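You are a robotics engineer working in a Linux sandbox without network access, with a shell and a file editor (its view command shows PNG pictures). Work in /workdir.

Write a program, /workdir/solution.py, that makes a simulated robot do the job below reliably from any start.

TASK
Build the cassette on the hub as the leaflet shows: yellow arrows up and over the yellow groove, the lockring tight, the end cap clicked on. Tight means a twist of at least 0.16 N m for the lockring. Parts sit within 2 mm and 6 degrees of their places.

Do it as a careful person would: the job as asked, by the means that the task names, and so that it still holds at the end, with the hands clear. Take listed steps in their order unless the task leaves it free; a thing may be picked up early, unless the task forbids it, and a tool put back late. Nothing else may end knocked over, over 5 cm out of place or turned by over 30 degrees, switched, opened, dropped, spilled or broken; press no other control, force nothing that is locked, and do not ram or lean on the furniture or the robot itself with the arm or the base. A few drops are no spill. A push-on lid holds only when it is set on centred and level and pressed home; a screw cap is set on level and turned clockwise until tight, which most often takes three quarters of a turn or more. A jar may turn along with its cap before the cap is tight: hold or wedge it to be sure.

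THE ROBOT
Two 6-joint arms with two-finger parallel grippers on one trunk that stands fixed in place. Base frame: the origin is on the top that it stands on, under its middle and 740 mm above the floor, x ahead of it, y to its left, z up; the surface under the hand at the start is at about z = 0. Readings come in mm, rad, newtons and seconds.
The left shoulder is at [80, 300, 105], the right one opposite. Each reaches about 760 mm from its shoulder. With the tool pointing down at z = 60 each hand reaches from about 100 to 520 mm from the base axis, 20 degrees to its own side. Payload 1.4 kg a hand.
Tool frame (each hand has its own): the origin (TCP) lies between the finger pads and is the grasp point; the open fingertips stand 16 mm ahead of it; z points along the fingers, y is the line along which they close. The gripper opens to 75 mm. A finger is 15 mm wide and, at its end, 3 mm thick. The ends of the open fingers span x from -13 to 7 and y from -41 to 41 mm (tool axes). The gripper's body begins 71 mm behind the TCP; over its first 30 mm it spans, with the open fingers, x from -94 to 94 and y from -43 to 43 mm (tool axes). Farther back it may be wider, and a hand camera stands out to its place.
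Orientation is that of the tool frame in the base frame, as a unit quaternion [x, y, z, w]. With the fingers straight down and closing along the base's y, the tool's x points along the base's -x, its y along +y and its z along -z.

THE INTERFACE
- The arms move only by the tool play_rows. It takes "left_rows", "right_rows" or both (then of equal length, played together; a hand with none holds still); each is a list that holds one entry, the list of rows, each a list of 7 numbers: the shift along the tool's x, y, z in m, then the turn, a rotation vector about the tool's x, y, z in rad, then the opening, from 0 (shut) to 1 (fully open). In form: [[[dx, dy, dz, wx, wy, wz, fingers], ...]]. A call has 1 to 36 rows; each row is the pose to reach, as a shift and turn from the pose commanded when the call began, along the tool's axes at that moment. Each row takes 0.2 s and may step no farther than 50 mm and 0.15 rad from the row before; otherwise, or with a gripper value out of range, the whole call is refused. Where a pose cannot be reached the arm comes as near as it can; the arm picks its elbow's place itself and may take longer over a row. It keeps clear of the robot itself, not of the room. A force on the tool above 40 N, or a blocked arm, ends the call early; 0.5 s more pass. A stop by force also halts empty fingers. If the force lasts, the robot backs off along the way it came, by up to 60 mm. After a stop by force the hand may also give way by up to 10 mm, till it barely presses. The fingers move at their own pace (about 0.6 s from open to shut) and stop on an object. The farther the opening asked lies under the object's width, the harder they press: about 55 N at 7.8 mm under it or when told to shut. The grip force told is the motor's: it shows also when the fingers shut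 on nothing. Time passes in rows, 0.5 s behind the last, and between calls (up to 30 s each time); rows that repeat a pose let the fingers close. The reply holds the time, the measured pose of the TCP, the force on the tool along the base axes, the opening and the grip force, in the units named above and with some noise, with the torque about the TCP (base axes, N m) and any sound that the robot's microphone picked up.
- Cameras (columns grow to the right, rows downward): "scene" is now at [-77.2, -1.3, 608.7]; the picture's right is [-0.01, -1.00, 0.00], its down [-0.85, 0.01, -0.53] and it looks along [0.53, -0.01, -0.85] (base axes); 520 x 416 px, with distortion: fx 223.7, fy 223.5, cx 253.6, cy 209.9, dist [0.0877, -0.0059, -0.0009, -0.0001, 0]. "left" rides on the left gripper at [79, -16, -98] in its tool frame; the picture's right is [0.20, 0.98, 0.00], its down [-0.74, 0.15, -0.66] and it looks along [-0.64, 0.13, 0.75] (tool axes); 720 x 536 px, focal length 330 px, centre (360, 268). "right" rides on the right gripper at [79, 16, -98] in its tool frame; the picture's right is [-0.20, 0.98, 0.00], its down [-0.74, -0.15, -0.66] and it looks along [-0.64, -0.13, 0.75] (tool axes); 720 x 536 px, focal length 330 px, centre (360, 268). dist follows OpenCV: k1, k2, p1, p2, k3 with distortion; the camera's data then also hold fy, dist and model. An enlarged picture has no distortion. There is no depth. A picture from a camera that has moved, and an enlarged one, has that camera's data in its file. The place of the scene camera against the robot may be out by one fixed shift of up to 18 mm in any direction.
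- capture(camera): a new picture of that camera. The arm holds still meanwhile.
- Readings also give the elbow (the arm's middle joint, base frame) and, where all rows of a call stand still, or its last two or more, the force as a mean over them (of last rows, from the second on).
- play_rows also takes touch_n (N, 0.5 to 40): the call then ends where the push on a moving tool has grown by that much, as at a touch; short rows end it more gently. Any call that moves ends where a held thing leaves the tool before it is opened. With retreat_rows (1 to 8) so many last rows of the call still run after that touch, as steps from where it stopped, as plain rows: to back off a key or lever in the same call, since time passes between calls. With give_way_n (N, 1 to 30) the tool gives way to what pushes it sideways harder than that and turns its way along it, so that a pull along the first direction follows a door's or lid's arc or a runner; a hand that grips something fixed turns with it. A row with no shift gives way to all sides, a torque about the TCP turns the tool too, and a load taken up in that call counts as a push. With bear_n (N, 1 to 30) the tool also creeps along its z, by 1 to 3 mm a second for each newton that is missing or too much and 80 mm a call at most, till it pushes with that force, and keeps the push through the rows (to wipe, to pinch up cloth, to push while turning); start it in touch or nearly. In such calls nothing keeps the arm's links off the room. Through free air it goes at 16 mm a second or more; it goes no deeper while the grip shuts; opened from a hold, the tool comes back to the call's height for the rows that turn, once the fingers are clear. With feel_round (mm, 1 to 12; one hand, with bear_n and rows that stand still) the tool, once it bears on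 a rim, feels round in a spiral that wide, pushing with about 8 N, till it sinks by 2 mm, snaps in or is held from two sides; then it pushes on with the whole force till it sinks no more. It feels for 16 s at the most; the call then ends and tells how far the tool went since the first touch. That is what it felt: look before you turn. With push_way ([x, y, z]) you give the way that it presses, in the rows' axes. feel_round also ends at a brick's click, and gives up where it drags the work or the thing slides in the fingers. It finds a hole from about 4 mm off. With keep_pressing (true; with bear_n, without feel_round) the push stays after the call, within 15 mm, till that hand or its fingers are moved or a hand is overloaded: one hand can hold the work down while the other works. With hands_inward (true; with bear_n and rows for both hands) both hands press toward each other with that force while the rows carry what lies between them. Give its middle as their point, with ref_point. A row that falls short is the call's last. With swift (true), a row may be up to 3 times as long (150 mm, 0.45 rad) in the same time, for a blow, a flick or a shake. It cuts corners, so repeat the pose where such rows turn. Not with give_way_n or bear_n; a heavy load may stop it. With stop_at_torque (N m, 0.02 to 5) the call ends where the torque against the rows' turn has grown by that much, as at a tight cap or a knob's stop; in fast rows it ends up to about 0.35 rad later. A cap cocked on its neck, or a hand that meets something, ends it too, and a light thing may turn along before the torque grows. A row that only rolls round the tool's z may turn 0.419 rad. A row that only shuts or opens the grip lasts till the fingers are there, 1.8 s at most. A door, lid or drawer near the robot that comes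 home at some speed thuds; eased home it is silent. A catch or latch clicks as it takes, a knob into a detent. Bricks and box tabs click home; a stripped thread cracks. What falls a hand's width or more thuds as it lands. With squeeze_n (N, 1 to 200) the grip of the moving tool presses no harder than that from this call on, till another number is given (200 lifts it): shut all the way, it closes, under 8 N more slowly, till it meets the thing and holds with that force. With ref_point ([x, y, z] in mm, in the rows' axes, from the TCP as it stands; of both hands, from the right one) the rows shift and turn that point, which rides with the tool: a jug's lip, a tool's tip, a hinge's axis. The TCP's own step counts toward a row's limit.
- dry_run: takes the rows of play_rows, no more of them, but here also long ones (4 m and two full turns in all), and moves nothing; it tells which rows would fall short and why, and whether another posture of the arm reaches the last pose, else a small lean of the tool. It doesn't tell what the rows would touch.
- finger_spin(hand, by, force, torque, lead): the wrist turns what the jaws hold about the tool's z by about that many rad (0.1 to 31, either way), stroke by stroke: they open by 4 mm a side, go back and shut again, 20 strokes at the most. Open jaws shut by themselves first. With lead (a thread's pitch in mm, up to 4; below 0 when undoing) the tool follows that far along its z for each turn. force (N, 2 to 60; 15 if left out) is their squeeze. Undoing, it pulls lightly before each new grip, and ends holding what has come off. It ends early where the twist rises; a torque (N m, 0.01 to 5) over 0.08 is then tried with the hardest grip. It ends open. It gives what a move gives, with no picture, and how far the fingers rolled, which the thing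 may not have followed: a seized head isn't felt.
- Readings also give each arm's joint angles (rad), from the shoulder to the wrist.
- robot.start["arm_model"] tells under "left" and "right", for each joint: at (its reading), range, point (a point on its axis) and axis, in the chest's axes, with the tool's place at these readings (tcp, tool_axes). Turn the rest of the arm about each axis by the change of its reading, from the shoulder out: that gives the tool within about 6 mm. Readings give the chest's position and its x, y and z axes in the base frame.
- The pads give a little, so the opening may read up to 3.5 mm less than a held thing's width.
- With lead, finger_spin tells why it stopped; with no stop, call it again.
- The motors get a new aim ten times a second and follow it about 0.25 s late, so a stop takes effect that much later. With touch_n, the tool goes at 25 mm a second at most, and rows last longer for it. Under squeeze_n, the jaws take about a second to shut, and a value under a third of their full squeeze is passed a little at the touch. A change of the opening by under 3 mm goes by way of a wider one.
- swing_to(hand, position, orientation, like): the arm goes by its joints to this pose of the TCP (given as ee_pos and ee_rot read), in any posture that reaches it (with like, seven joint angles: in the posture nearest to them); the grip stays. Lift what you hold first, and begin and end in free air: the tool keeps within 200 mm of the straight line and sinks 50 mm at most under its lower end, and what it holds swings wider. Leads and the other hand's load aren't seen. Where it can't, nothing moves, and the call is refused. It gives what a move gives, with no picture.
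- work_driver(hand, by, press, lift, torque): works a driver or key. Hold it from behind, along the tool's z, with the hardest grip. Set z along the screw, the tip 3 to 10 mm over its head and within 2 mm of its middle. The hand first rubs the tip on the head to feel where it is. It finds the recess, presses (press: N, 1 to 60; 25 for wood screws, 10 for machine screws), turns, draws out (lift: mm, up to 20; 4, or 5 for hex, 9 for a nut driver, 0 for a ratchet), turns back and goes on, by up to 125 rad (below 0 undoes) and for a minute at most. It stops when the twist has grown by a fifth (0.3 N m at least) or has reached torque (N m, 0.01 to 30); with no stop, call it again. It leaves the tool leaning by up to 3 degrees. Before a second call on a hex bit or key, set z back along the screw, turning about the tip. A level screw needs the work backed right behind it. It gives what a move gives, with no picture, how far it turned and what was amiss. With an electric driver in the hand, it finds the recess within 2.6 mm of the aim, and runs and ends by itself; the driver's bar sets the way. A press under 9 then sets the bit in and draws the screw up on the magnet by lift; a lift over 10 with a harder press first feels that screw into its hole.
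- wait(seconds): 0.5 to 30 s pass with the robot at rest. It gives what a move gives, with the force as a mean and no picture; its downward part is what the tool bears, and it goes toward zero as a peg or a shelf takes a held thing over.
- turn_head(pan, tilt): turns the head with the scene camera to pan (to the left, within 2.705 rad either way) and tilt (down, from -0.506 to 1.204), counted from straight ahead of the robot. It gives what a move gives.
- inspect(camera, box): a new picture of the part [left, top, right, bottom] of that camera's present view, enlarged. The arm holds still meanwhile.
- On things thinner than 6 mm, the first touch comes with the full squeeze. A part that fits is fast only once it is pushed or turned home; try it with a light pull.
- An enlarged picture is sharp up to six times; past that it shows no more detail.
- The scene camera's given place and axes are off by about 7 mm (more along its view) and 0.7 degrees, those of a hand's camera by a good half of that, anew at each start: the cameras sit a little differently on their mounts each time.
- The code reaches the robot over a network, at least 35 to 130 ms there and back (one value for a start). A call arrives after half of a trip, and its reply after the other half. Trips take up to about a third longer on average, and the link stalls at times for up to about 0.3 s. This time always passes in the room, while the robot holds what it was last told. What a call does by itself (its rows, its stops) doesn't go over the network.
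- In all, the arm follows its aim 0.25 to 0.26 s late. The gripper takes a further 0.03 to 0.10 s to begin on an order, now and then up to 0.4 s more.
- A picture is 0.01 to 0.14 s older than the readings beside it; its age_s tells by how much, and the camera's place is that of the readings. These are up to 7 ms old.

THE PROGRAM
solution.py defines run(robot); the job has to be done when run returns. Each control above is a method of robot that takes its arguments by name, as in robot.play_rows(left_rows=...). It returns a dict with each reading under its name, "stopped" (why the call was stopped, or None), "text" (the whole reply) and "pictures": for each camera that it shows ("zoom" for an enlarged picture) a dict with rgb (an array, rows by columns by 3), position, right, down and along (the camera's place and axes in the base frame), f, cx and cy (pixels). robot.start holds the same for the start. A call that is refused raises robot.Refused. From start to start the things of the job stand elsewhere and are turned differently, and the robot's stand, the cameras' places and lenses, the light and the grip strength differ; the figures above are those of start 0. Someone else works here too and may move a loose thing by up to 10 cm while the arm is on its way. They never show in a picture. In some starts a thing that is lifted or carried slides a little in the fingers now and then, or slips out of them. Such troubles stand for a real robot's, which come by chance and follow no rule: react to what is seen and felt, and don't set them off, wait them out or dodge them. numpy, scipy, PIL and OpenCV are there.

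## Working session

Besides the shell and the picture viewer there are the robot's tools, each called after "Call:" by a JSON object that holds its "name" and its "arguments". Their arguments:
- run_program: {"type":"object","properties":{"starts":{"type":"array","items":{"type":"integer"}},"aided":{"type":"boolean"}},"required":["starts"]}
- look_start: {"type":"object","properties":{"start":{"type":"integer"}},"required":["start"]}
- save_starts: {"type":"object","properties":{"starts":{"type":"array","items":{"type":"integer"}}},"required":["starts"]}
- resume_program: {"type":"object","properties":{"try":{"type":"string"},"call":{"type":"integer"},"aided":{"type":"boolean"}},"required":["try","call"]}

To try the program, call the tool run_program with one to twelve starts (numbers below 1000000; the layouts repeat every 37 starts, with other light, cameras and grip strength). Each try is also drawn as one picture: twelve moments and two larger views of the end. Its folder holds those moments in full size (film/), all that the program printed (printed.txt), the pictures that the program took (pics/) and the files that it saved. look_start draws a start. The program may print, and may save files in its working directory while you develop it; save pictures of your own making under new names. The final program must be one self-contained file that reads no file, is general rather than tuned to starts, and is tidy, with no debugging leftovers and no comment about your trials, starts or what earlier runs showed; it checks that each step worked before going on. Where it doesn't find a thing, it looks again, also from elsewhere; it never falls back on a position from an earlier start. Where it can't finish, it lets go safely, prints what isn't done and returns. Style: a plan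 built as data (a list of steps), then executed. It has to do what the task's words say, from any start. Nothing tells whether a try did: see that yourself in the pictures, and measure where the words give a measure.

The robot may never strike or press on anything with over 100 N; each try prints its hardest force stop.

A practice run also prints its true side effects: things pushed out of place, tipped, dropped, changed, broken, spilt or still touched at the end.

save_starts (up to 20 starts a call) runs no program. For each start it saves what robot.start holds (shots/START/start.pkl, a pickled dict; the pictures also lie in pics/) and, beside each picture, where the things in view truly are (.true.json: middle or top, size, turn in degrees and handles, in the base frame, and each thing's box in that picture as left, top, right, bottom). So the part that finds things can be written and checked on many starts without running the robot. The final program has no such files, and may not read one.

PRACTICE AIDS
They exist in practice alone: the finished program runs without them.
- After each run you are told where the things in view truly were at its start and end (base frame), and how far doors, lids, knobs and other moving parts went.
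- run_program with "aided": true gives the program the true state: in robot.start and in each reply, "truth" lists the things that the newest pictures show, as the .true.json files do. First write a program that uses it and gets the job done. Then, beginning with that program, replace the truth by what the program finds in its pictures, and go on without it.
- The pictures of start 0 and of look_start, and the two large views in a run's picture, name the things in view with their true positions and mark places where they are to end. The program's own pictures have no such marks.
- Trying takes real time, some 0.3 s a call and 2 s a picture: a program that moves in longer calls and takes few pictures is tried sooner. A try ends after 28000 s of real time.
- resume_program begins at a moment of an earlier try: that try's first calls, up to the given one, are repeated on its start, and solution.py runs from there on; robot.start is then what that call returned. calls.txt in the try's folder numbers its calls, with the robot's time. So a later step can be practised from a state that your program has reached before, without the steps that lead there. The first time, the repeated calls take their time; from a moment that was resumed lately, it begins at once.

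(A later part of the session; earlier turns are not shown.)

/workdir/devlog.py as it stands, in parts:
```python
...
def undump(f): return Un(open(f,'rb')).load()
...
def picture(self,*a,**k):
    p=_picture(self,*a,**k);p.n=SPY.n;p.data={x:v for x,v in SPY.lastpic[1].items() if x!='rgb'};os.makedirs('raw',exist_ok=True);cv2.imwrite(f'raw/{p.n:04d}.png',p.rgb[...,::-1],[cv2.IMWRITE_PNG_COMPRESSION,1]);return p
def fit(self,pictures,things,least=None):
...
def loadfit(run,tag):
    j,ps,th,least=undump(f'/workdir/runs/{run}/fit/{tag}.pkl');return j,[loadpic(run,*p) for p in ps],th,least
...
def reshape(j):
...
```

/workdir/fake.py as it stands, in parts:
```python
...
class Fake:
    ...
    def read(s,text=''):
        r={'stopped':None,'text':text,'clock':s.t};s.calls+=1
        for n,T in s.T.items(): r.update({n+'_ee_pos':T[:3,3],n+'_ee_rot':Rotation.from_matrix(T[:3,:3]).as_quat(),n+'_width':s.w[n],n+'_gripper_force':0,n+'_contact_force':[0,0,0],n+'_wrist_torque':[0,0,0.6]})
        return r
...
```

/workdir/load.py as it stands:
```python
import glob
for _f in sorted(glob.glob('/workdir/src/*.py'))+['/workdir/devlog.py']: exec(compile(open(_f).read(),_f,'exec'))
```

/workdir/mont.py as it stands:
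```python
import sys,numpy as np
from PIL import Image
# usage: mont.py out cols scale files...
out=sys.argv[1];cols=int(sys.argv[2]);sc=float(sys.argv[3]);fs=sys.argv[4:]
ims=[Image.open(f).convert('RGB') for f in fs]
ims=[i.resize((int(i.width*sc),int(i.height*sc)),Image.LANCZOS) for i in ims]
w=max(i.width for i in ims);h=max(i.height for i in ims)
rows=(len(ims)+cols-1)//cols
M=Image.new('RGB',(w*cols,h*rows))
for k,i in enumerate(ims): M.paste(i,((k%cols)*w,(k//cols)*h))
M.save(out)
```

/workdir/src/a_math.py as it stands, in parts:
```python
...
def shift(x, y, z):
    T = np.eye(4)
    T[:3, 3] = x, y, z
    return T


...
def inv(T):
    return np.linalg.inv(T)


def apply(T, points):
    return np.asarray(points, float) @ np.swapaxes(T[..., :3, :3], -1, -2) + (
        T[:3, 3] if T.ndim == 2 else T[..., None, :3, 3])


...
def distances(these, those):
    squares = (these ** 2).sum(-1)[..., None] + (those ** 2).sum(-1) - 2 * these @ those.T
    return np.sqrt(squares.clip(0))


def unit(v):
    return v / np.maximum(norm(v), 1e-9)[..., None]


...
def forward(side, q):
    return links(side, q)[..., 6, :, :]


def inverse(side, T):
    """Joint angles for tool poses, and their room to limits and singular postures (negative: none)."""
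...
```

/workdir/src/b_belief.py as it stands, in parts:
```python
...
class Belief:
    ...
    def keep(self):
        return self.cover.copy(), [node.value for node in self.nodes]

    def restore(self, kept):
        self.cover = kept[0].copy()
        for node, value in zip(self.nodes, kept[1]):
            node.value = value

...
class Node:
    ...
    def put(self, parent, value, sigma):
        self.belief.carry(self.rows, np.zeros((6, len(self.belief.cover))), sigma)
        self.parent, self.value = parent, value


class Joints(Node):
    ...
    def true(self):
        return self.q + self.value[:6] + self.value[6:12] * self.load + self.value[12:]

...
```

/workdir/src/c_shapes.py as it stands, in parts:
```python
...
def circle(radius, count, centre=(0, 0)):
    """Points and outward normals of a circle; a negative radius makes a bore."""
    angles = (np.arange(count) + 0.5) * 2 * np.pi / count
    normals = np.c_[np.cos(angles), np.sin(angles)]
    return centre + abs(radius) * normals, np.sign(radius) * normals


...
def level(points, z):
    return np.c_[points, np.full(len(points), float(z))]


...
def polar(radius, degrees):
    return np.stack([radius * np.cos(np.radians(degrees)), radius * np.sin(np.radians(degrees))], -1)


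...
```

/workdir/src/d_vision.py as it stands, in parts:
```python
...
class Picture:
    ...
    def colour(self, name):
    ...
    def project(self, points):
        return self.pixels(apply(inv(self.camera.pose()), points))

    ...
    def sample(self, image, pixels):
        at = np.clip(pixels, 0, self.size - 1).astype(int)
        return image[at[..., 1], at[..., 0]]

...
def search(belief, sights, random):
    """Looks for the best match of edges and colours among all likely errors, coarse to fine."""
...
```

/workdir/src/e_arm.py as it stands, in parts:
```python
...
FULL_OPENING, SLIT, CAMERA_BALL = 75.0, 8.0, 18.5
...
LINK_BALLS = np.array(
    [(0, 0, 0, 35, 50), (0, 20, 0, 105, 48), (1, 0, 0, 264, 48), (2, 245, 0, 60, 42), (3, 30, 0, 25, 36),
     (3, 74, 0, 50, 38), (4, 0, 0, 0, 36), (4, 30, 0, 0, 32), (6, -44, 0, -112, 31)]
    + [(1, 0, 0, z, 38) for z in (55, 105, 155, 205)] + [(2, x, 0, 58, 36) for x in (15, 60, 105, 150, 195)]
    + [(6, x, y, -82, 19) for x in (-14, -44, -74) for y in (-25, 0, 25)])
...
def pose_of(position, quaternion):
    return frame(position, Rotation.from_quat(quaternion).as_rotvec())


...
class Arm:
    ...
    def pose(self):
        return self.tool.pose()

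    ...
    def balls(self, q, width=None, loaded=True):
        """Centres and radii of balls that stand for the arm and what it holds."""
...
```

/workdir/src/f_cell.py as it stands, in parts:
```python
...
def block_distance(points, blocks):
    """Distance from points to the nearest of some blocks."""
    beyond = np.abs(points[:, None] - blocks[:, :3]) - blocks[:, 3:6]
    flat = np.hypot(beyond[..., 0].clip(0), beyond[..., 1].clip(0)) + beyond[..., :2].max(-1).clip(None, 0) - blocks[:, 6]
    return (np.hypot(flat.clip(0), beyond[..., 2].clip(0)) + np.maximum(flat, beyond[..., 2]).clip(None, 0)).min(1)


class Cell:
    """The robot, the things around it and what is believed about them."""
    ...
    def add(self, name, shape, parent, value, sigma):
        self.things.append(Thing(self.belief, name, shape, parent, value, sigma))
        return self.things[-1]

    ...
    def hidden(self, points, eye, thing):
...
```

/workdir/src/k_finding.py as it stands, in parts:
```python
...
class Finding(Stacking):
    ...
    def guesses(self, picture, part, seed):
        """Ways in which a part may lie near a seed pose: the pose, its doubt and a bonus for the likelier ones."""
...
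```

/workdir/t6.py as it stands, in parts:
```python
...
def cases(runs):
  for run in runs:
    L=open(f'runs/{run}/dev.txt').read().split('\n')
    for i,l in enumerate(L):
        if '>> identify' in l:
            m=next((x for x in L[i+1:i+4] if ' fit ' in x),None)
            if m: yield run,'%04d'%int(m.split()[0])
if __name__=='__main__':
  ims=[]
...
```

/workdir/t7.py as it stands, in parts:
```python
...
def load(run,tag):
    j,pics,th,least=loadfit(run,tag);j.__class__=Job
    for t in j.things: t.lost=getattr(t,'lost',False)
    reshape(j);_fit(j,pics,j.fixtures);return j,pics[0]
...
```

View /tmp/m.png

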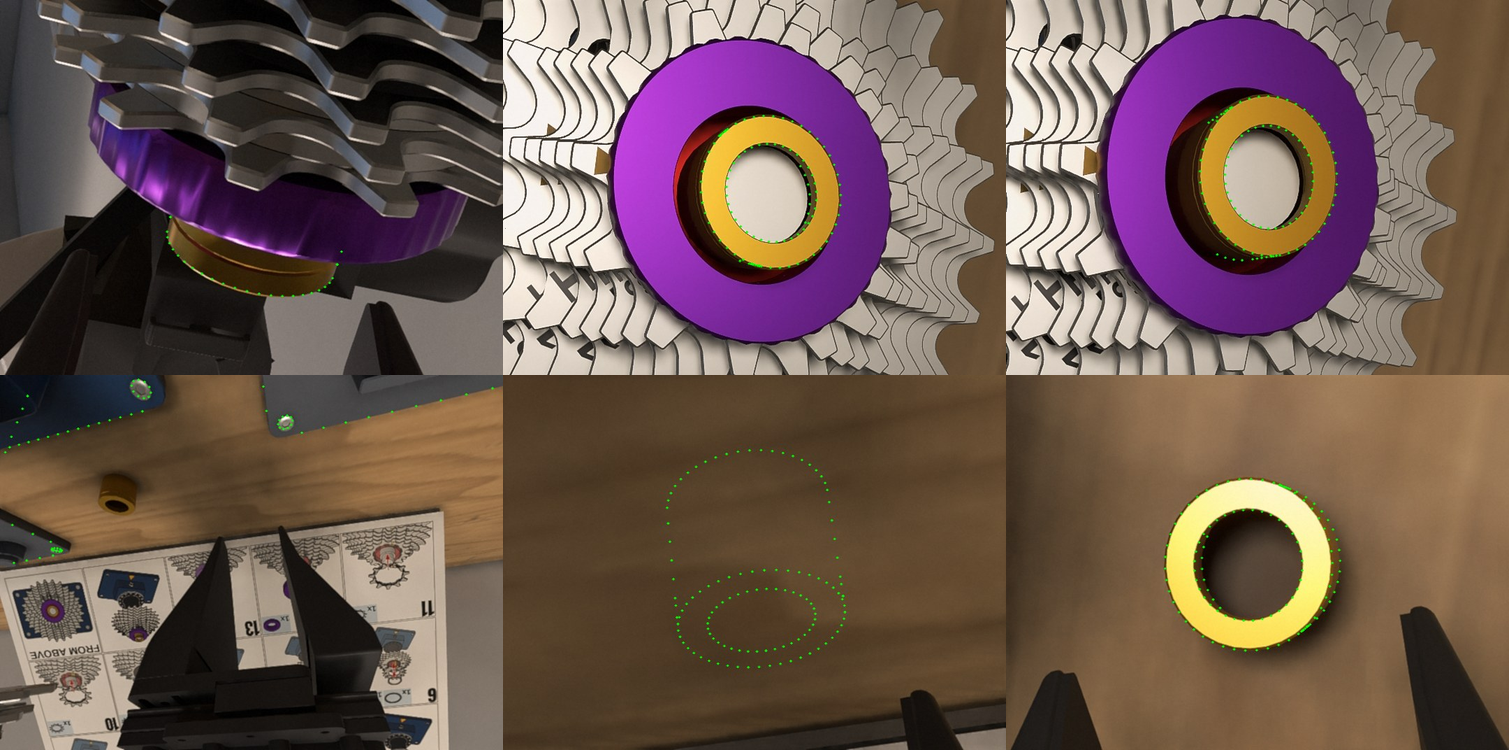

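```bash
cd /workdir; grep -n "IDENT end cap\|IDENT lock\|stand_up\|set_down" runs/029_start57/dev.txt | cut -c1-200 | head; grep -B3 -A1 "text:.*out of reach" runs/029_start49/dev.txt runs/029_start43/dev.txt runs/029_start58/dev.txt runs/029_start57/dev.txt runs/029_start84/dev.txt runs/027_*/dev.txt | grep "text\|>>" | cut -c1-220; grep -h "^[0-9]* >> \|TROUBLE\|WITHDRAW\|IDENT" runs/029_start43/dev.txt | awk '$1>940' | cut -c1-200
```

```text
82:47 IDENT lockring seed [ 482.39 -283.09    1.93] (array([ 477.37, -283.74,    7.51]), array([0.46, 0.01, 0.89]), 'yaw', 0, 'unread', False)
116:53 IDENT end cap seed [455.42  49.02   1.84] (array([455.52,  49.07,   1.97]), array([-0.01,  0.  ,  1.  ]), 'yaw', 0, 'unread', False)
1087:734 IDENT end cap seed [415.34 -36.66   2.49] (array([415.63, -37.32,   0.27]), array([ 0.  , -0.01,  1.  ]), 'yaw', 0, 'unread', False)
1128:740 IDENT end cap seed [409.46 -34.64   2.51] (array([414.66, -37.01,  13.07]), array([ 0.01, -0.01, -1.  ]), 'yaw', 0, 'unread', False)
1130:740 >> stand_up end cap t 1209.5
1137:743 TROUBLE click_on the end cap is not where it was ['thread_on', 'pick_up', 'stand_up', 'take', 'grasp', 'spot']
1138:743 WITHDRAW after the end cap is not where it was ['perform', 'click_on', 'thread_on', 'pick_up', 'stand_up', 'take', 'grasp', 'spot']
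1170:746 IDENT end cap seed [414.8  -37.16  13.23] lost
1207:760 IDENT end cap seed [411.91 -36.13   2.5 ] lost
1238:765 IDENT end cap seed [415.23 -36.57   2.53] (array([415.13, -37.1 ,  -0.44]), array([-0.  ,  0.01,  1.  ]), 'yaw', 0, 'unread', False)
runs/029_start49/dev.txt-301 >> lies_on_hub 19-tooth sprocket t 525.8
runs/029_start49/dev.txt-301 >> take right 19-tooth sprocket  t 525.8
runs/029_start49/dev.txt:302   text: right hand out of reach, approached as far as the arm can: row 16 (row 16: the arm would meet the other arm; short by 26.0 mm and 0.105 rad)
runs/029_start49/dev.txt:310   text: right hand out of reach, approached as far as the arm can: row 1 (row 1: the arm would meet the other arm; short by 6.0 mm and 0.0 rad)
runs/029_start49/dev.txt-466 >> take right 15-tooth sprocket  t 799.1
runs/029_start49/dev.txt:468   text: right hand out of reach, approached as far as the arm can: row 23 (row 23: the arm would meet the robot's body; short by 6.0 mm and 0.087 rad)
runs/027_start44/dev.txt-456 >> let_down left 17-tooth sprocket t 757.3
runs/027_start44/dev.txt:458   text: left hand out of reach, approached as far as the arm can: row 1 (row 1: the arm can't take that pose from this posture; short by 0.0 mm and 0.052 rad)
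949 >> bring right end cap t 1489.8
955 >> thread right end cap t 1506.4
1003 WITHDRAW after the end cap does not go on the hub ['thread_on', 'thread']
1003 >> withdraw t 1580.5
1004 >> bring right end cap t 1581.5
1010 >> thread right end cap t 1584.2
1060 WITHDRAW after the end cap does not go on the hub ['thread_on', 'thread']
1060 >> withdraw t 1657.6
1061 >> bring right end cap t 1658.6
1067 >> thread right end cap t 1661.8
1124 TROUBLE click_on the end cap does not go on the hub ['thread_on', 'thread']
1124 WITHDRAW after the end cap does not go on the hub ['perform', 'click_on', 'thread_on', 'thread']
1124 >> withdraw t 1739.2
1125 >> put_aside right t 1740.2
1125 >> set_down end cap  t 1740.2
1133 >> lies_on_hub end cap t 1755.9
1133 >> find end cap t 1755.9
1133 >> examine end cap  t 1755.9
1135 >> identify right end cap  t 1757.8
1136 IDENT end cap seed [ 150.44 -100.76    3.29] (array([ 152.96, -100.5 ,   16.65]), array([ 0.01,  0.01, -1.  ]), 'yaw', 0, 'unread', np.False_)
1136 >> stand_up end cap t 1757.8
1136 >> take right end cap  t 1757.8
1144 >> hand_over end cap    t 1772.4
1160 >> set_down end cap  t 1799.6
1169 >> take right end cap  t 1817.1
1182 >> bring right end cap t 1840.7
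1188 >> thread right end cap t 1856.1
1192 >> push_home right t 1861.1
```

```bash
cd /workdir; cat > /tmp/c.py <<'EOF'
exec(open('load.py').read())
import re
for run in ('029_start41','029_start49'):
    L=pickle.load(open(f'runs/{run}/calls.pkl','rb'));j=undump(sorted(glob.glob(f'runs/{run}/ck*'),key=os.path.getmtime)[-1]);seen=set()
    for n,k,a,r,t in L:
        if 'would meet' in r.get('text',''):
            q={a.name:inverse(a.side,pose_of(r[a.name+'_ee_pos'],r[a.name+'_ee_rot']))[0] for a in j.arms}
            for a in j.arms: a.held=None
            key=tuple(np.round(q['right']*15))
            if key in seen: continue
            seen.add(key)
            (c,ra,la),(d,rb,lb)=j.right.balls(q['right'],r['right_width']),j.left.balls(q['left'],r['left_width'])
            G=distances(c,d)-ra[:,None]-rb;i,m=np.unravel_index(G.argmin(),G.shape)
            T=j.right.balls(q['right']+j.right.tool.true()-j.right.tool.q,r['right_width'])[0],j.left.balls(q['left']+j.left.tool.true()-j.left.tool.q,r['left_width'])[0]
            print(run[4:],n,re.search('meet the [a-z\' ]+',r['text'])[0],'gap %.1f true %.1f'%(G.min(),(distances(*T)-ra[:,None]-rb).min()),'R',i,la[i],c[i].round(),ra[i],'L',m,lb[m],d[m].round(),rb[m],q['right'] if 'body' in r['text'] else '')
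print(LINK_BALLS[:, :].astype(int).tolist())
EOF
python /tmp/c.py; cat > /tmp/c2.py <<'EOF'
exec(open('load.py').read())
Cell.fit=_fit
for run,tag in (('029_start57','0737'),('029_start57','0743'),('029_start57','0746'),('029_start57','0768'),('029_start84','0848')):
    j,pics,th,least=loadfit(run,tag);j.__class__=Job;part=th[0];p=pics[0];j.fit(pics,th);shape=part.shape
    body = apply(part.pose(), np.vstack([level(circle(0.85 * shape.radius, 20)[0], z * shape.height) for z in (0.5, 0.7, 0.9)]))
    body = body[~j.hidden(body, p.camera.pose()[:3, 3], part)];px=p.project(body)
    print(run,tag,len(body),p.sample(p.colour('yellow'),px).mean(),p.camera.gains,p.sample(p.rgb,px)[::7].tolist())
EOF
python /tmp/c2.py;  grep -n "IDENT end cap" runs/029_start43/dev.txt | cut -c1-200
```

```text
start41 49 meet the robot's body gap 391.2 true 393.8 R 2 1.0 [ -25. -267.  345.] 48.0 L 2 1.0 [-65. 217. 307.] 48.0 [-0.37 -0.43  2.43  0.79  1.33 -0.12]
start41 51 meet the robot's body gap 392.7 true 395.4 R 2 1.0 [ -26. -269.  345.] 48.0 L 2 1.0 [-65. 217. 307.] 48.0 [-0.35 -0.43  2.43  0.77  1.34 -0.12]
start41 53 meet the robot's body gap 392.9 true 395.8 R 2 1.0 [ -28. -269.  344.] 48.0 L 2 1.0 [-64. 217. 308.] 48.0 [-0.34 -0.44  2.45  0.75  1.35 -0.14]
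start41 165 meet the other arm gap 14.7 true 26.5 R 9 1.0 [  82. -317.  159.] 38.0 L 27 6.0 [ 149. -333.  141.] 18.5 
start41 206 meet the other arm gap 14.3 true 26.3 R 9 1.0 [  82. -317.  160.] 38.0 L 27 6.0 [ 149. -333.  142.] 18.5 
start41 240 meet the other arm gap 13.8 true 26.3 R 9 1.0 [  82. -316.  160.] 38.0 L 27 6.0 [ 149. -333.  143.] 18.5 
start49 302 meet the other arm gap 5.8 true 25.4 R 30 6.0 [ 264. -181.  283.] 3.0 L 5 3.0 [ 294. -154.  258.] 38.0 
start49 310 meet the other arm gap 14.8 true 27.0 R 6 4.0 [ 139. -168.  287.] 36.0 L 27 6.0 [ 170. -213.  244.] 18.5 
start49 468 meet the robot's body gap 388.4 true 378.4 R 26 6.0 [ 125. -181.  204.] 19.0 L 2 1.0 [-65. 220. 308.] 48.0 [ 0.75 -0.64  2.28  1.43  1.51 -0.68]
[[0, 0, 0, 35, 50], [0, 20, 0, 105, 48], [1, 0, 0, 264, 48], [2, 245, 0, 60, 42], [3, 30, 0, 25, 36], [3, 74, 0, 50, 38], [4, 0, 0, 0, 36], [4, 30, 0, 0, 32], [6, -44, 0, -112, 31], [1, 0, 0, 55, 38], [1, 0, 0, 105, 38], [1, 0, 0, 155, 38], [1, 0, 0, 205, 38], [2, 15, 0, 58, 36], [2, 60, 0, 58, 36], [2, 105, 0, 58, 36], [2, 150, 0, 58, 36], [2, 195, 0, 58, 36], [6, -14, -25, -82, 19], [6, -14, 0, -82, 19], [6, -14, 25, -82, 19], [6, -44, -25, -82, 19], [6, -44, 0, -82, 19], [6, -44, 25, -82, 19], [6, -74, -25, -82, 19], [6, -74, 0, -82, 19], [6, -74, 25, -82, 19]]
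029_start57 0737 60 0.26684391 [1.11 1.16 1.11] [[254, 247, 146], [252, 245, 162], [253, 225, 89], [253, 246, 162], [253, 246, 143], [255, 226, 90], [254, 247, 180], [254, 246, 123], [254, 228, 92]]
029_start57 0743 60 0.20986246 [1.11 1.16 1.11] [[253, 254, 136], [255, 253, 111], [254, 255, 212], [254, 254, 122], [255, 254, 122], [255, 254, 212], [253, 252, 110], [81, 47, 14], [255, 255, 207]]
029_start57 0746 60 0.20301506 [1.11 1.16 1.11] [[255, 248, 116], [255, 253, 203], [255, 240, 104], [254, 253, 126], [255, 254, 203], [255, 236, 99], [255, 253, 144], [254, 253, 188], [253, 232, 93]]
029_start57 0768 60 0.2572469 [1.11 1.16 1.11] [[255, 255, 150], [255, 255, 173], [255, 235, 94], [255, 255, 169], [255, 255, 152], [255, 232, 92], [255, 255, 185], [255, 255, 128], [255, 232, 94]]
029_start84 0848 18 0.37874487 [1.2  1.27 1.22] [[31, 7, 37], [112, 44, 136], [50, 33, 5]]
118:58 IDENT end cap seed [ 321.57 -789.23    3.03] (array([ 321.49, -789.3 ,   13.83]), array([ 0.08,  0.02, -1.  ]), 'yaw', 0, 'unread', False)
1565:1136 IDENT end cap seed [ 150.44 -100.76    3.29] (array([ 152.96, -100.5 ,   16.65]), array([ 0.01,  0.01, -1.  ]), 'yaw', 0, 'unread', np.False_)
```

```bash
cd /workdir; cat > /tmp/c.py <<'EOF'
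exec(open('load.py').read())
for run,ns in (('029_start41',(49,51,53)),('029_start49',(468,))):
    L=pickle.load(open(f'runs/{run}/calls.pkl','rb'));j=undump(sorted(glob.glob(f'runs/{run}/ck*'),key=os.path.getmtime)[-1])
    for n,k,a,r,t in L:
        if n in ns:
            a=j.right;a.held=None;q=inverse(1,pose_of(r['right_ee_pos'],r['right_ee_rot']))[0]
            for qq in (q,q+a.tool.true()-a.tool.q):
                c,ra,la=a.balls(qq,r['right_width']);G=distances(c[la>3],c[la<2])-ra[la>3,None]-ra[la<2];i,m=np.unravel_index(G.argmin(),G.shape)
                d=block_distance(c,np.array(j.things[0].shape.bulk))-ra
                print(run,n,'base gap %.1f'%G.min(),c[la>3][i].round(),ra[la>3][i],c[la<2][m].round(),ra[la<2][m],'post %.1f'%d.min(),c[d.argmin()].round(),'tcp',forward(1,qq)[:3,3].round())
EOF
python /tmp/c.py; awk '$1>=44 && $1<=62' runs/029_start41/dev.txt | grep -v "REJ\|fit" | cut -c1-190; grep "^58 fit" runs/029_start43/dev.txt | head -6; python mont.py /tmp/m.png 3 0.7 runs/029_start43/raw/0057.png runs/029_start43/raw/0058.png runs/029_start43/fit/0058.jpg runs/029_start57/raw/0740.png runs/029_start57/fit/0740.jpg runs/029_start43/raw/0957.png
```

```text
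029_start41 49 base gap 17.3 [ 160. -320.  117.] 18.5 [  78. -307.  105.] 48.0 post 175.3 [ -25. -267.  345.] tcp [ 258. -339.   61.]
029_start41 49 base gap 25.7 [ 169. -322.  115.] 18.5 [  79. -306.  105.] 48.0 post 178.4 [ -27. -270.  344.] tcp [ 268. -344.   63.]
029_start41 51 base gap 18.5 [ 162. -321.  116.] 18.5 [  79. -307.  105.] 48.0 post 176.8 [ -26. -269.  345.] tcp [ 260. -338.   60.]
029_start41 51 base gap 27.2 [ 171. -322.  114.] 18.5 [  79. -306.  105.] 48.0 post 180.0 [ -28. -272.  344.] tcp [ 270. -343.   62.]
029_start41 53 base gap 19.0 [ 163. -322.  113.] 18.5 [  79. -307.  105.] 48.0 post 177.2 [ -28. -269.  344.] tcp [ 262. -338.   59.]
029_start41 53 base gap 27.9 [ 172. -323.  111.] 18.5 [  79. -306.  105.] 48.0 post 180.5 [ -30. -273.  343.] tcp [ 273. -342.   62.]
029_start49 468 base gap 13.4 [ 126. -247.  120.] 5.0 [  74. -286.  105.] 48.0 post 175.6 [ 125. -181.  204.] tcp [ 140. -250.  116.]
029_start49 468 base gap 27.3 [ 130. -233.  134.] 7.0 [  74. -286.  105.] 48.0 post 170.6 [ 126. -173.  210.] tcp [ 147. -235.  117.]
44    play l 1 lag [ 0.12 -0.3   0.13  0.24  0.11 -0.12] F [-0.4  0.7  0.4] w 8.5 g 0.1  
45 >> examine lockring  t 82.1
46    play r 12 lag [-0.15  0.3  -0.04 -0.15 -0.3   0.09] F [-0.2  1.5  0.6] w 8.2 g 0.1  
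47 >> identify right lockring  t 85.7
48 IDENT lockring seed [ 285.53 -334.      0.79] (array([ 285.49, -335.05,   -0.26]), array([-0.01, -0.  ,  1.  ]), 'yaw', 0, 'unread', False)
48 >> stand_up lockring t 85.7
48 >> take right lockring  t 85.7
49   text: right hand out of reach, approached as far as the arm can: row 12 (row 12: the arm would meet the robot's body; short by 4.0 mm and 0.052 rad)
49    play r 15 lag [ 7.33 -2.74  5.37 -6.22  5.48 -4.75] F [ 2.8 -0.8  2.7] w 53.0 g 0.0  
51   text: right hand out of reach, approached as far as the arm can: row 2 (row 2: the arm would meet the robot's body; short by 6.0 mm and 0.07 rad)
51    play r 5 lag [ 6.31 -2.77  5.21 -5.47  4.79 -4.3 ] F [ 2.4 -0.6  3. ] w 53.0 g 0.1  
53   text: right hand out of reach, approached as far as the arm can: row 2 (row 2: the arm would meet the robot's body; short by 4.0 mm and 0.052 rad)
53    play r 5 lag [ 5.4  -2.22  4.5  -4.24  4.44 -3.52] F [ 5.  -0.4  3.8] w 53.0 g 0.1  
53 TROUBLE clear_away the right arm was stopped on its way ['stand_up', 'take', 'approach', 'go', 'travel']
53 WITHDRAW after the right arm was stopped on its way ['perform', 'clear_away', 'stand_up', 'take', 'approach', 'go', 'travel']
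53 >> withdraw t 104.1
53 >> find lockring t 104.1
53 >> examine lockring  t 104.1
55    play r 10 lag [-0.38  0.38 -0.22  0.07 -0.34 -0.35] F [-4.5  3.2 -1.3] w 8.5 g 0.0  
56 >> identify right lockring  t 108.0
57 IDENT lockring seed [ 285.91 -334.52    0.75] (array([ 286.37, -334.87,    0.57]), array([-0.01, -0.  ,  1.  ]), 'yaw', 0, 'unread', np.False_)
57 >> stand_up lockring t 108.0
57 >> take right lockring  t 108.0
58    play r 10 lag [ 0.06 -0.07  0.1   0.16  0.34  0.32] F [ 0.7 -0.1  0.3] w 53.0 g 0.0  
61    play r 3 lag [ 0.29  0.33  0.13 -0.34  0.41  0.49] F [-0.2 -0.9  1.7] w 53.0 g 0.1  
58 fit ['rightx5.6'] OK end cap q0.45 d4.7/6.9 t0.4
58 fit ['rightx5.6'] OK end cap q0.45 d5.4/5.0 t0.3
58 fit ['rightx5.6'] OK end cap q0.40 d1.0/18.7 t0.5
58 fit ['rightx5.6'] OK end cap q0.40 d4.0/19.0 t0.4
58 fit ['rightx5.6'] OK end cap q0.43 d4.7/11.1 t0.4
58 fit ['rightx5.6'] OK end cap q0.45 d5.7/21.1 t0.4
```

View /tmp/m.png

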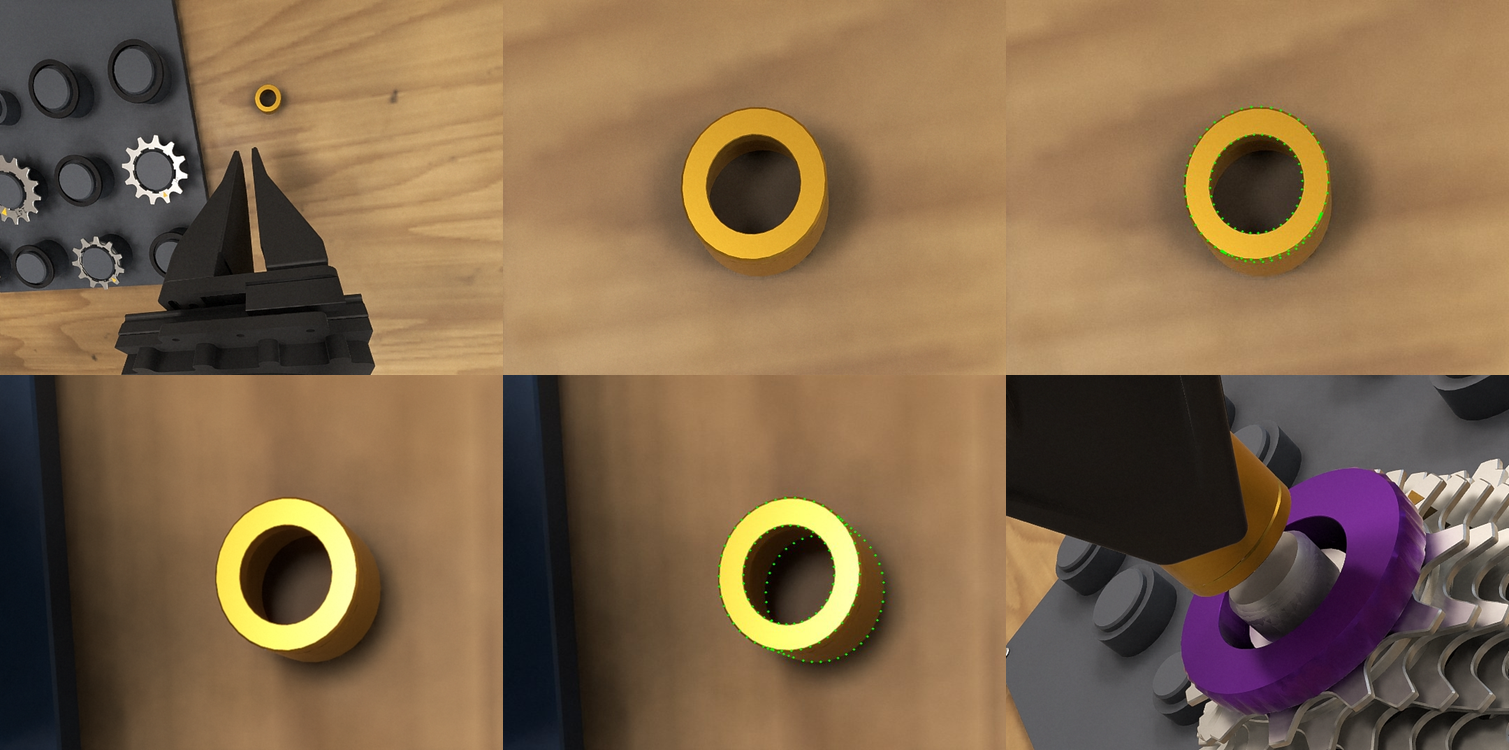

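```bash
cd /workdir; cat > t13.py <<'EOF'
# least reading-space gaps that the robot accepted, by pair class
exec(open('load.py').read())
best={}
for run in sorted(glob.glob('runs/02[279]_start*')):
    try: L=pickle.load(open(run+'/calls.pkl','rb'))
    except Exception: continue
    j=undump(sorted(glob.glob('runs/029_start41/ck*'))[0]);
    for a in j.arms: a.held=None
    R=[(n,r) for n,k,a,r,t in L if 'clock' in r and 'would meet' not in r['text']]
    Q={a.name:inverse(a.side,np.array([pose_of(r[a.name+'_ee_pos'],r[a.name+'_ee_rot']) for n,r in R]))[0] for a in j.arms}
    for i,(n,r) in enumerate(R):
        B={a.name:a.balls(Q[a.name][i],r[a.name+'_width']) for a in j.arms}
        c,ra,la=B['right'];cls=np.array(['link%d'%l if l<6 else 'cam' if x==CAMERA_BALL else 'body' if x>=19 else 'finger' for l,x in zip(la,ra)]);cls[(ra==8)]='strut'
        for p,s,own in (('right','left',0),('left','right',0),('right','right',1),('left','left',1)):
            G=distances(B[p][0],B[s][0])-ra[:,None]-ra
            if G[la>3][:,la<2].min()>30 if own else G.min()>30: continue
            for u in ('cam','body','finger','link4'):
                for v in (('link0','link1') if own else ('link0','link1','link2','link3','link4','cam','body','finger')):
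                    g=G[cls==u][:,cls==v].min();best.setdefault((own,u,v),[]).append((round(g,1),run[5:],n))
for k in sorted(best):
    s=sorted(best[k])
    if s[0][0]<25: print(k,[x[0] for x in s[:6]],s[0][1:])
EOF
python t13.py; cat > t12.py <<'EOF'
exec(open('t6.py').read().split("if __name__")[0])
for run,tag in cases(sys.argv[1:]):
    j,pics,th,least=loadfit(run,tag);j.__class__=Job;part=th[0];picture=pics[0]
    if part.name!='end cap': continue
    for t in j.things: t.lost=getattr(t,'lost',False)
    reshape(j);seed=shift(*apply(part.pose(),(0,0,8))-(0,0,8));kept=j.belief.keep();o=''
    G=j.guesses(picture,part,seed)
    for pose,sigma,b in G[:2]+([G[6],G[15]] if run[-2:] in('10','30','47','67','84') else []):
        part.put(j.table,inv(j.table.pose())@pose,sigma*(1 if sigma[3]>0.1 else np.repeat([1,0.4],3)))
        if j.fit([picture],[part],{part:0.33}):
            eye, heights = apply(inv(part.pose()), picture.camera.pose()[:3, 3]), np.r_[2.3:4:0.1, 12:13.7:0.1]
            side = polar(part.shape.radius, np.degrees(np.arctan2(eye[1], eye[0])) + np.arange(-45, 46, 3))
            lines = np.array([[level(side, z + beside) for z in heights] for beside in (-0.9, 0, 0.9)])
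            below, on, above = picture.sample(picture.tone.sum(2), picture.project(apply(part.pose(), lines))).mean(-1)
            d=np.abs(below + above - 2 * on)
            t=picture.sample(picture.tone.sum(2),picture.project(apply(part.pose(),np.array([level(circle(r,36)[0],16*(eye[2]>8)) for r in (5.5,6.8,8.5)]))))
            o+=' | q%.2f cos%.2f foot %.1f top %.1f n%.1f w%.1f'%(j.quality[part],unit(eye)[2],d[heights<8].max(),d[heights>8].max(),*np.median(np.abs(np.diff(t,axis=0)),1))
        j.belief.restore(kept)
    if o: print(run[:3],run[9:],tag,o,flush=True)
EOF
timeout 500 python t12.py $(cd runs; ls -d 029_* 027_* 019_*)
```

```text
(0, 'body', 'body') [np.float64(16.2), np.float64(16.2), np.float64(21.8), np.float64(21.8), np.float64(21.8), np.float64(21.8)] ('027_start51', 190)
(0, 'body', 'cam') [np.float64(13.1), np.float64(16.9), np.float64(17.2), np.float64(17.2), np.float64(17.6), np.float64(18.0)] ('022_start12', 294)
(0, 'body', 'finger') [np.float64(12.9), np.float64(13.4), np.float64(15.4), np.float64(15.6), np.float64(15.9), np.float64(18.1)] ('027_start51', 193)
(0, 'body', 'link0') [np.float64(24.5), np.float64(26.7), np.float64(26.7), np.float64(26.8), np.float64(27.0), np.float64(27.6)] ('029_start43', 138)
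(0, 'cam', 'body') [np.float64(13.1), np.float64(16.9), np.float64(17.2), np.float64(17.2), np.float64(17.6), np.float64(18.0)] ('022_start12', 294)
(0, 'cam', 'cam') [np.float64(9.8), np.float64(9.8), np.float64(13.8), np.float64(13.8), np.float64(14.2), np.float64(14.2)] ('029_start49', 303)
(0, 'cam', 'finger') [np.float64(23.1), np.float64(25.5), np.float64(37.6), np.float64(38.6), np.float64(39.4), np.float64(39.6)] ('029_start49', 39)
(0, 'cam', 'link0') [np.float64(18.2), np.float64(18.2), np.float64(18.2), np.float64(18.2), np.float64(18.2), np.float64(18.2)] ('022_start15', 231)
(0, 'cam', 'link1') [np.float64(11.1), np.float64(11.4), np.float64(12.3), np.float64(13.9), np.float64(16.0), np.float64(16.1)] ('027_start59', 530)
(0, 'cam', 'link4') [np.float64(7.6), np.float64(8.8), np.float64(9.1), np.float64(9.9), np.float64(11.5), np.float64(11.6)] ('029_start49', 313)
(0, 'finger', 'body') [np.float64(12.9), np.float64(13.4), np.float64(15.4), np.float64(15.6), np.float64(15.9), np.float64(18.1)] ('027_start51', 193)
(0, 'finger', 'cam') [np.float64(23.1), np.float64(25.5), np.float64(37.6), np.float64(38.6), np.float64(39.4), np.float64(39.6)] ('029_start49', 39)
(0, 'finger', 'finger') [np.float64(7.3), np.float64(7.3), np.float64(8.3), np.float64(8.3), np.float64(9.1), np.float64(9.1)] ('029_start43', 1158)
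(0, 'finger', 'link3') [np.float64(5.6), np.float64(55.3), np.float64(55.9), np.float64(56.7), np.float64(56.8), np.float64(57.1)] ('029_start49', 303)
(0, 'link4', 'cam') [np.float64(7.6), np.float64(8.8), np.float64(9.1), np.float64(9.9), np.float64(11.5), np.float64(11.6)] ('029_start49', 313)
(1, 'body', 'link0') [np.float64(18.3), np.float64(18.5), np.float64(18.5), np.float64(19.2), np.float64(19.8), np.float64(23.2)] ('022_start12', 457)
(1, 'cam', 'link0') [np.float64(-0.2), np.float64(-0.0), np.float64(0.0), np.float64(0.0), np.float64(0.2), np.float64(0.5)] ('022_start12', 297)
(1, 'cam', 'link1') [np.float64(13.1), np.float64(13.7), np.float64(13.8), np.float64(13.9), np.float64(14.3), np.float64(14.5)] ('022_start12', 131)
(1, 'finger', 'link0') [np.float64(6.5), np.float64(7.1), np.float64(7.5), np.float64(7.6), np.float64(7.9), np.float64(8.4)] ('029_start49', 475)
019 10 0051  | q0.45 cos-0.28 foot 0.2 top 8.0 n1.4 w4.7 | q0.43 cos0.35 foot 8.0 top 0.1 n1.1 w4.5
019 12 0052  | q0.61 cos0.94 foot 0.1 top 1.0 n7.6 w0.2 | q0.41 cos-0.92 foot 0.9 top 0.1 n7.6 w0.1
019 14 0051  | q0.46 cos0.86 foot 12.0 top 0.0 n0.3 w8.0 | q0.49 cos-0.84 foot 0.0 top 11.6 n0.4 w8.1
019 16 0056  | q0.63 cos0.94 foot 0.1 top 3.4 n7.9 w0.2 | q0.48 cos-0.94 foot 3.4 top 0.1 n7.9 w0.2
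019 20 0052  | q0.56 cos0.96 foot 0.3 top 0.2 n10.5 w0.2 | q0.42 cos-0.95 foot 0.1 top 0.1 n10.5 w0.2
019 28 0052  | q0.49 cos0.95 foot 0.0 top 0.5 n13.2 w0.3 | q0.42 cos-0.94 foot 0.8 top 0.0 n13.3 w0.3
019 30 0051  | q0.48 cos-0.69 foot 6.5 top 0.2 n7.4 w0.2 | q0.56 cos0.74 foot 0.2 top 6.6 n7.4 w0.2
019 31 0063  | q0.67 cos0.94 foot 0.2 top 8.9 n11.1 w0.3 | q0.50 cos-0.93 foot 9.0 top 0.2 n11.1 w0.3
019 7 0053  | q0.65 cos0.76 foot 0.2 top 9.3 n7.8 w0.1 | q0.55 cos-0.73 foot 9.1 top 0.2 n7.9 w0.1
019 9 0051  | q0.57 cos0.97 foot 0.5 top 0.3 n13.9 w0.2 | q0.43 cos-0.97 foot 0.5 top 0.3 n14.1 w0.2
027 44 0054  | q0.61 cos0.83 foot 0.1 top 10.0 n8.3 w0.1 | q0.48 cos-0.80 foot 9.9 top 0.1 n8.3 w0.1
027 44 0081  | q0.59 cos0.63 foot 0.2 top 15.1 n5.8 w0.3 | q0.52 cos-0.58 foot 15.0 top 0.1 n5.8 w0.2
027 47 0070  | q0.61 cos0.00 foot 0.1 top 15.0 n0.6 w0.8 | q0.48 cos0.07 foot 15.1 top 0.1 n0.7 w1.0
027 47 0821  | q0.38 cos-0.30 foot 0.1 top 7.0 n0.9 w6.1 | q0.41 cos0.32 foot 7.2 top 0.1 n1.3 w2.1
027 47 0824  | q0.45 cos-0.28 foot 0.2 top 7.9 n1.3 w5.8 | q0.43 cos0.34 foot 8.0 top 0.1 n1.0 w5.8
027 47 0827  | q0.35 cos-0.12 foot 0.1 top 10.5 n0.9 w3.5 | q0.51 cos0.22 foot 10.5 top 0.2 n2.1 w1.3
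027 47 0830  | q0.41 cos-0.29 foot 0.1 top 7.8 n1.1 w6.1 | q0.38 cos0.35 foot 7.9 top 0.1 n1.1 w4.9
027 51 0074  | q0.38 cos0.81 foot 13.3 top 0.1 n0.4 w8.0 | q0.41 cos-0.77 foot 0.1 top 13.4 n0.2 w7.9
027 53 0055  | q0.56 cos0.98 foot 0.1 top 1.2 n9.9 w0.1 | q0.39 cos-0.97 foot 1.1 top 0.1 n9.8 w0.2
027 59 0070  | q0.60 cos0.88 foot 0.2 top 3.0 n9.1 w0.2 | q0.44 cos-0.85 foot 3.0 top 0.1 n9.2 w0.2
027 67 0053  | q0.50 cos-0.70 foot 7.8 top 0.2 n4.3 w0.1 | q0.56 cos0.74 foot 0.1 top 7.8 n4.4 w0.1
029 41 0079  | q0.54 cos0.92 foot 0.2 top 3.6 n9.0 w0.4 | q0.40 cos-0.90 foot 3.6 top 0.1 n8.9 w0.3
029 43 0058  | q0.55 cos0.98 foot 0.1 top 0.3 n15.1 w0.2 | q0.42 cos-0.98 foot 0.3 top 0.1 n15.1 w0.2
029 43 1136  | q0.41 cos0.80 foot 16.4 top 0.3 n0.4 w7.4 | q0.40 cos-0.76 foot 0.2 top 16.5 n0.3 w7.2
029 49 0054  | q0.59 cos0.95 foot 0.1 top 0.4 n11.1 w0.2 | q0.44 cos-0.94 foot 0.4 top 0.1 n11.0 w0.2
029 57 0053  | q0.61 cos0.94 foot 0.1 top 0.9 n7.8 w0.1 | q0.42 cos-0.92 foot 0.9 top 0.1 n7.8 w0.1
029 57 0734  | q0.49 cos0.85 foot 0.1 top 4.3 n20.1 w0.1 | q0.45 cos-0.82 foot 4.3 top 0.1 n20.1 w0.1
029 57 0740  | q0.39 cos0.96 foot 0.1 top 0.5 n23.2 w0.3 | q0.48 cos-0.95 foot 0.5 top 0.1 n23.4 w0.3
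029 57 0746  | q0.41 cos1.00 foot 1.3 top 0.5 n24.3 w0.2 | q0.47 cos-1.00 foot 1.2 top 0.7 n24.2 w0.3
029 57 0760  | q0.42 cos0.98 foot 0.7 top 0.3 n25.8 w0.2 | q0.51 cos-0.98 foot 0.2 top 0.2 n26.3 w0.2
029 57 0765  | q0.64 cos0.93 foot 0.1 top 1.0 n18.2 w0.3 | q0.47 cos-0.92 foot 1.1 top 0.1 n18.7 w0.3
029 57 0771  | q0.41 cos0.99 foot 0.5 top 0.2 n26.1 w0.2 | q0.54 cos-0.99 foot 0.6 top 0.4 n26.9 w0.2
029 57 0785  | q0.41 cos0.97 foot 0.6 top 0.3 n26.1 w0.2 | q0.50 cos-0.97 foot 0.4 top 0.1 n26.7 w0.2
029 58 0074  | q0.61 cos0.95 foot 0.1 top 1.1 n8.0 w0.2 | q0.42 cos-0.94 foot 1.0 top 0.1 n8.0 w0.2
029 84 0074  | q0.77 cos-0.41 foot 0.1 top 6.2 n1.8 w4.4 | q0.78 cos0.48 foot 6.2 top 0.1 n2.4 w4.4
029 84 0853  | q0.48 cos0.98 foot 0.5 top 3.3 n8.6 w0.4 | q0.60 cos-0.98 foot 2.6 top 0.3 n8.7 w0.4
029 84 0856  | q0.47 cos0.96 foot 0.9 top 5.6 n8.9 w0.3 | q0.58 cos-0.96 foot 3.5 top 0.7 n8.9 w0.3
```

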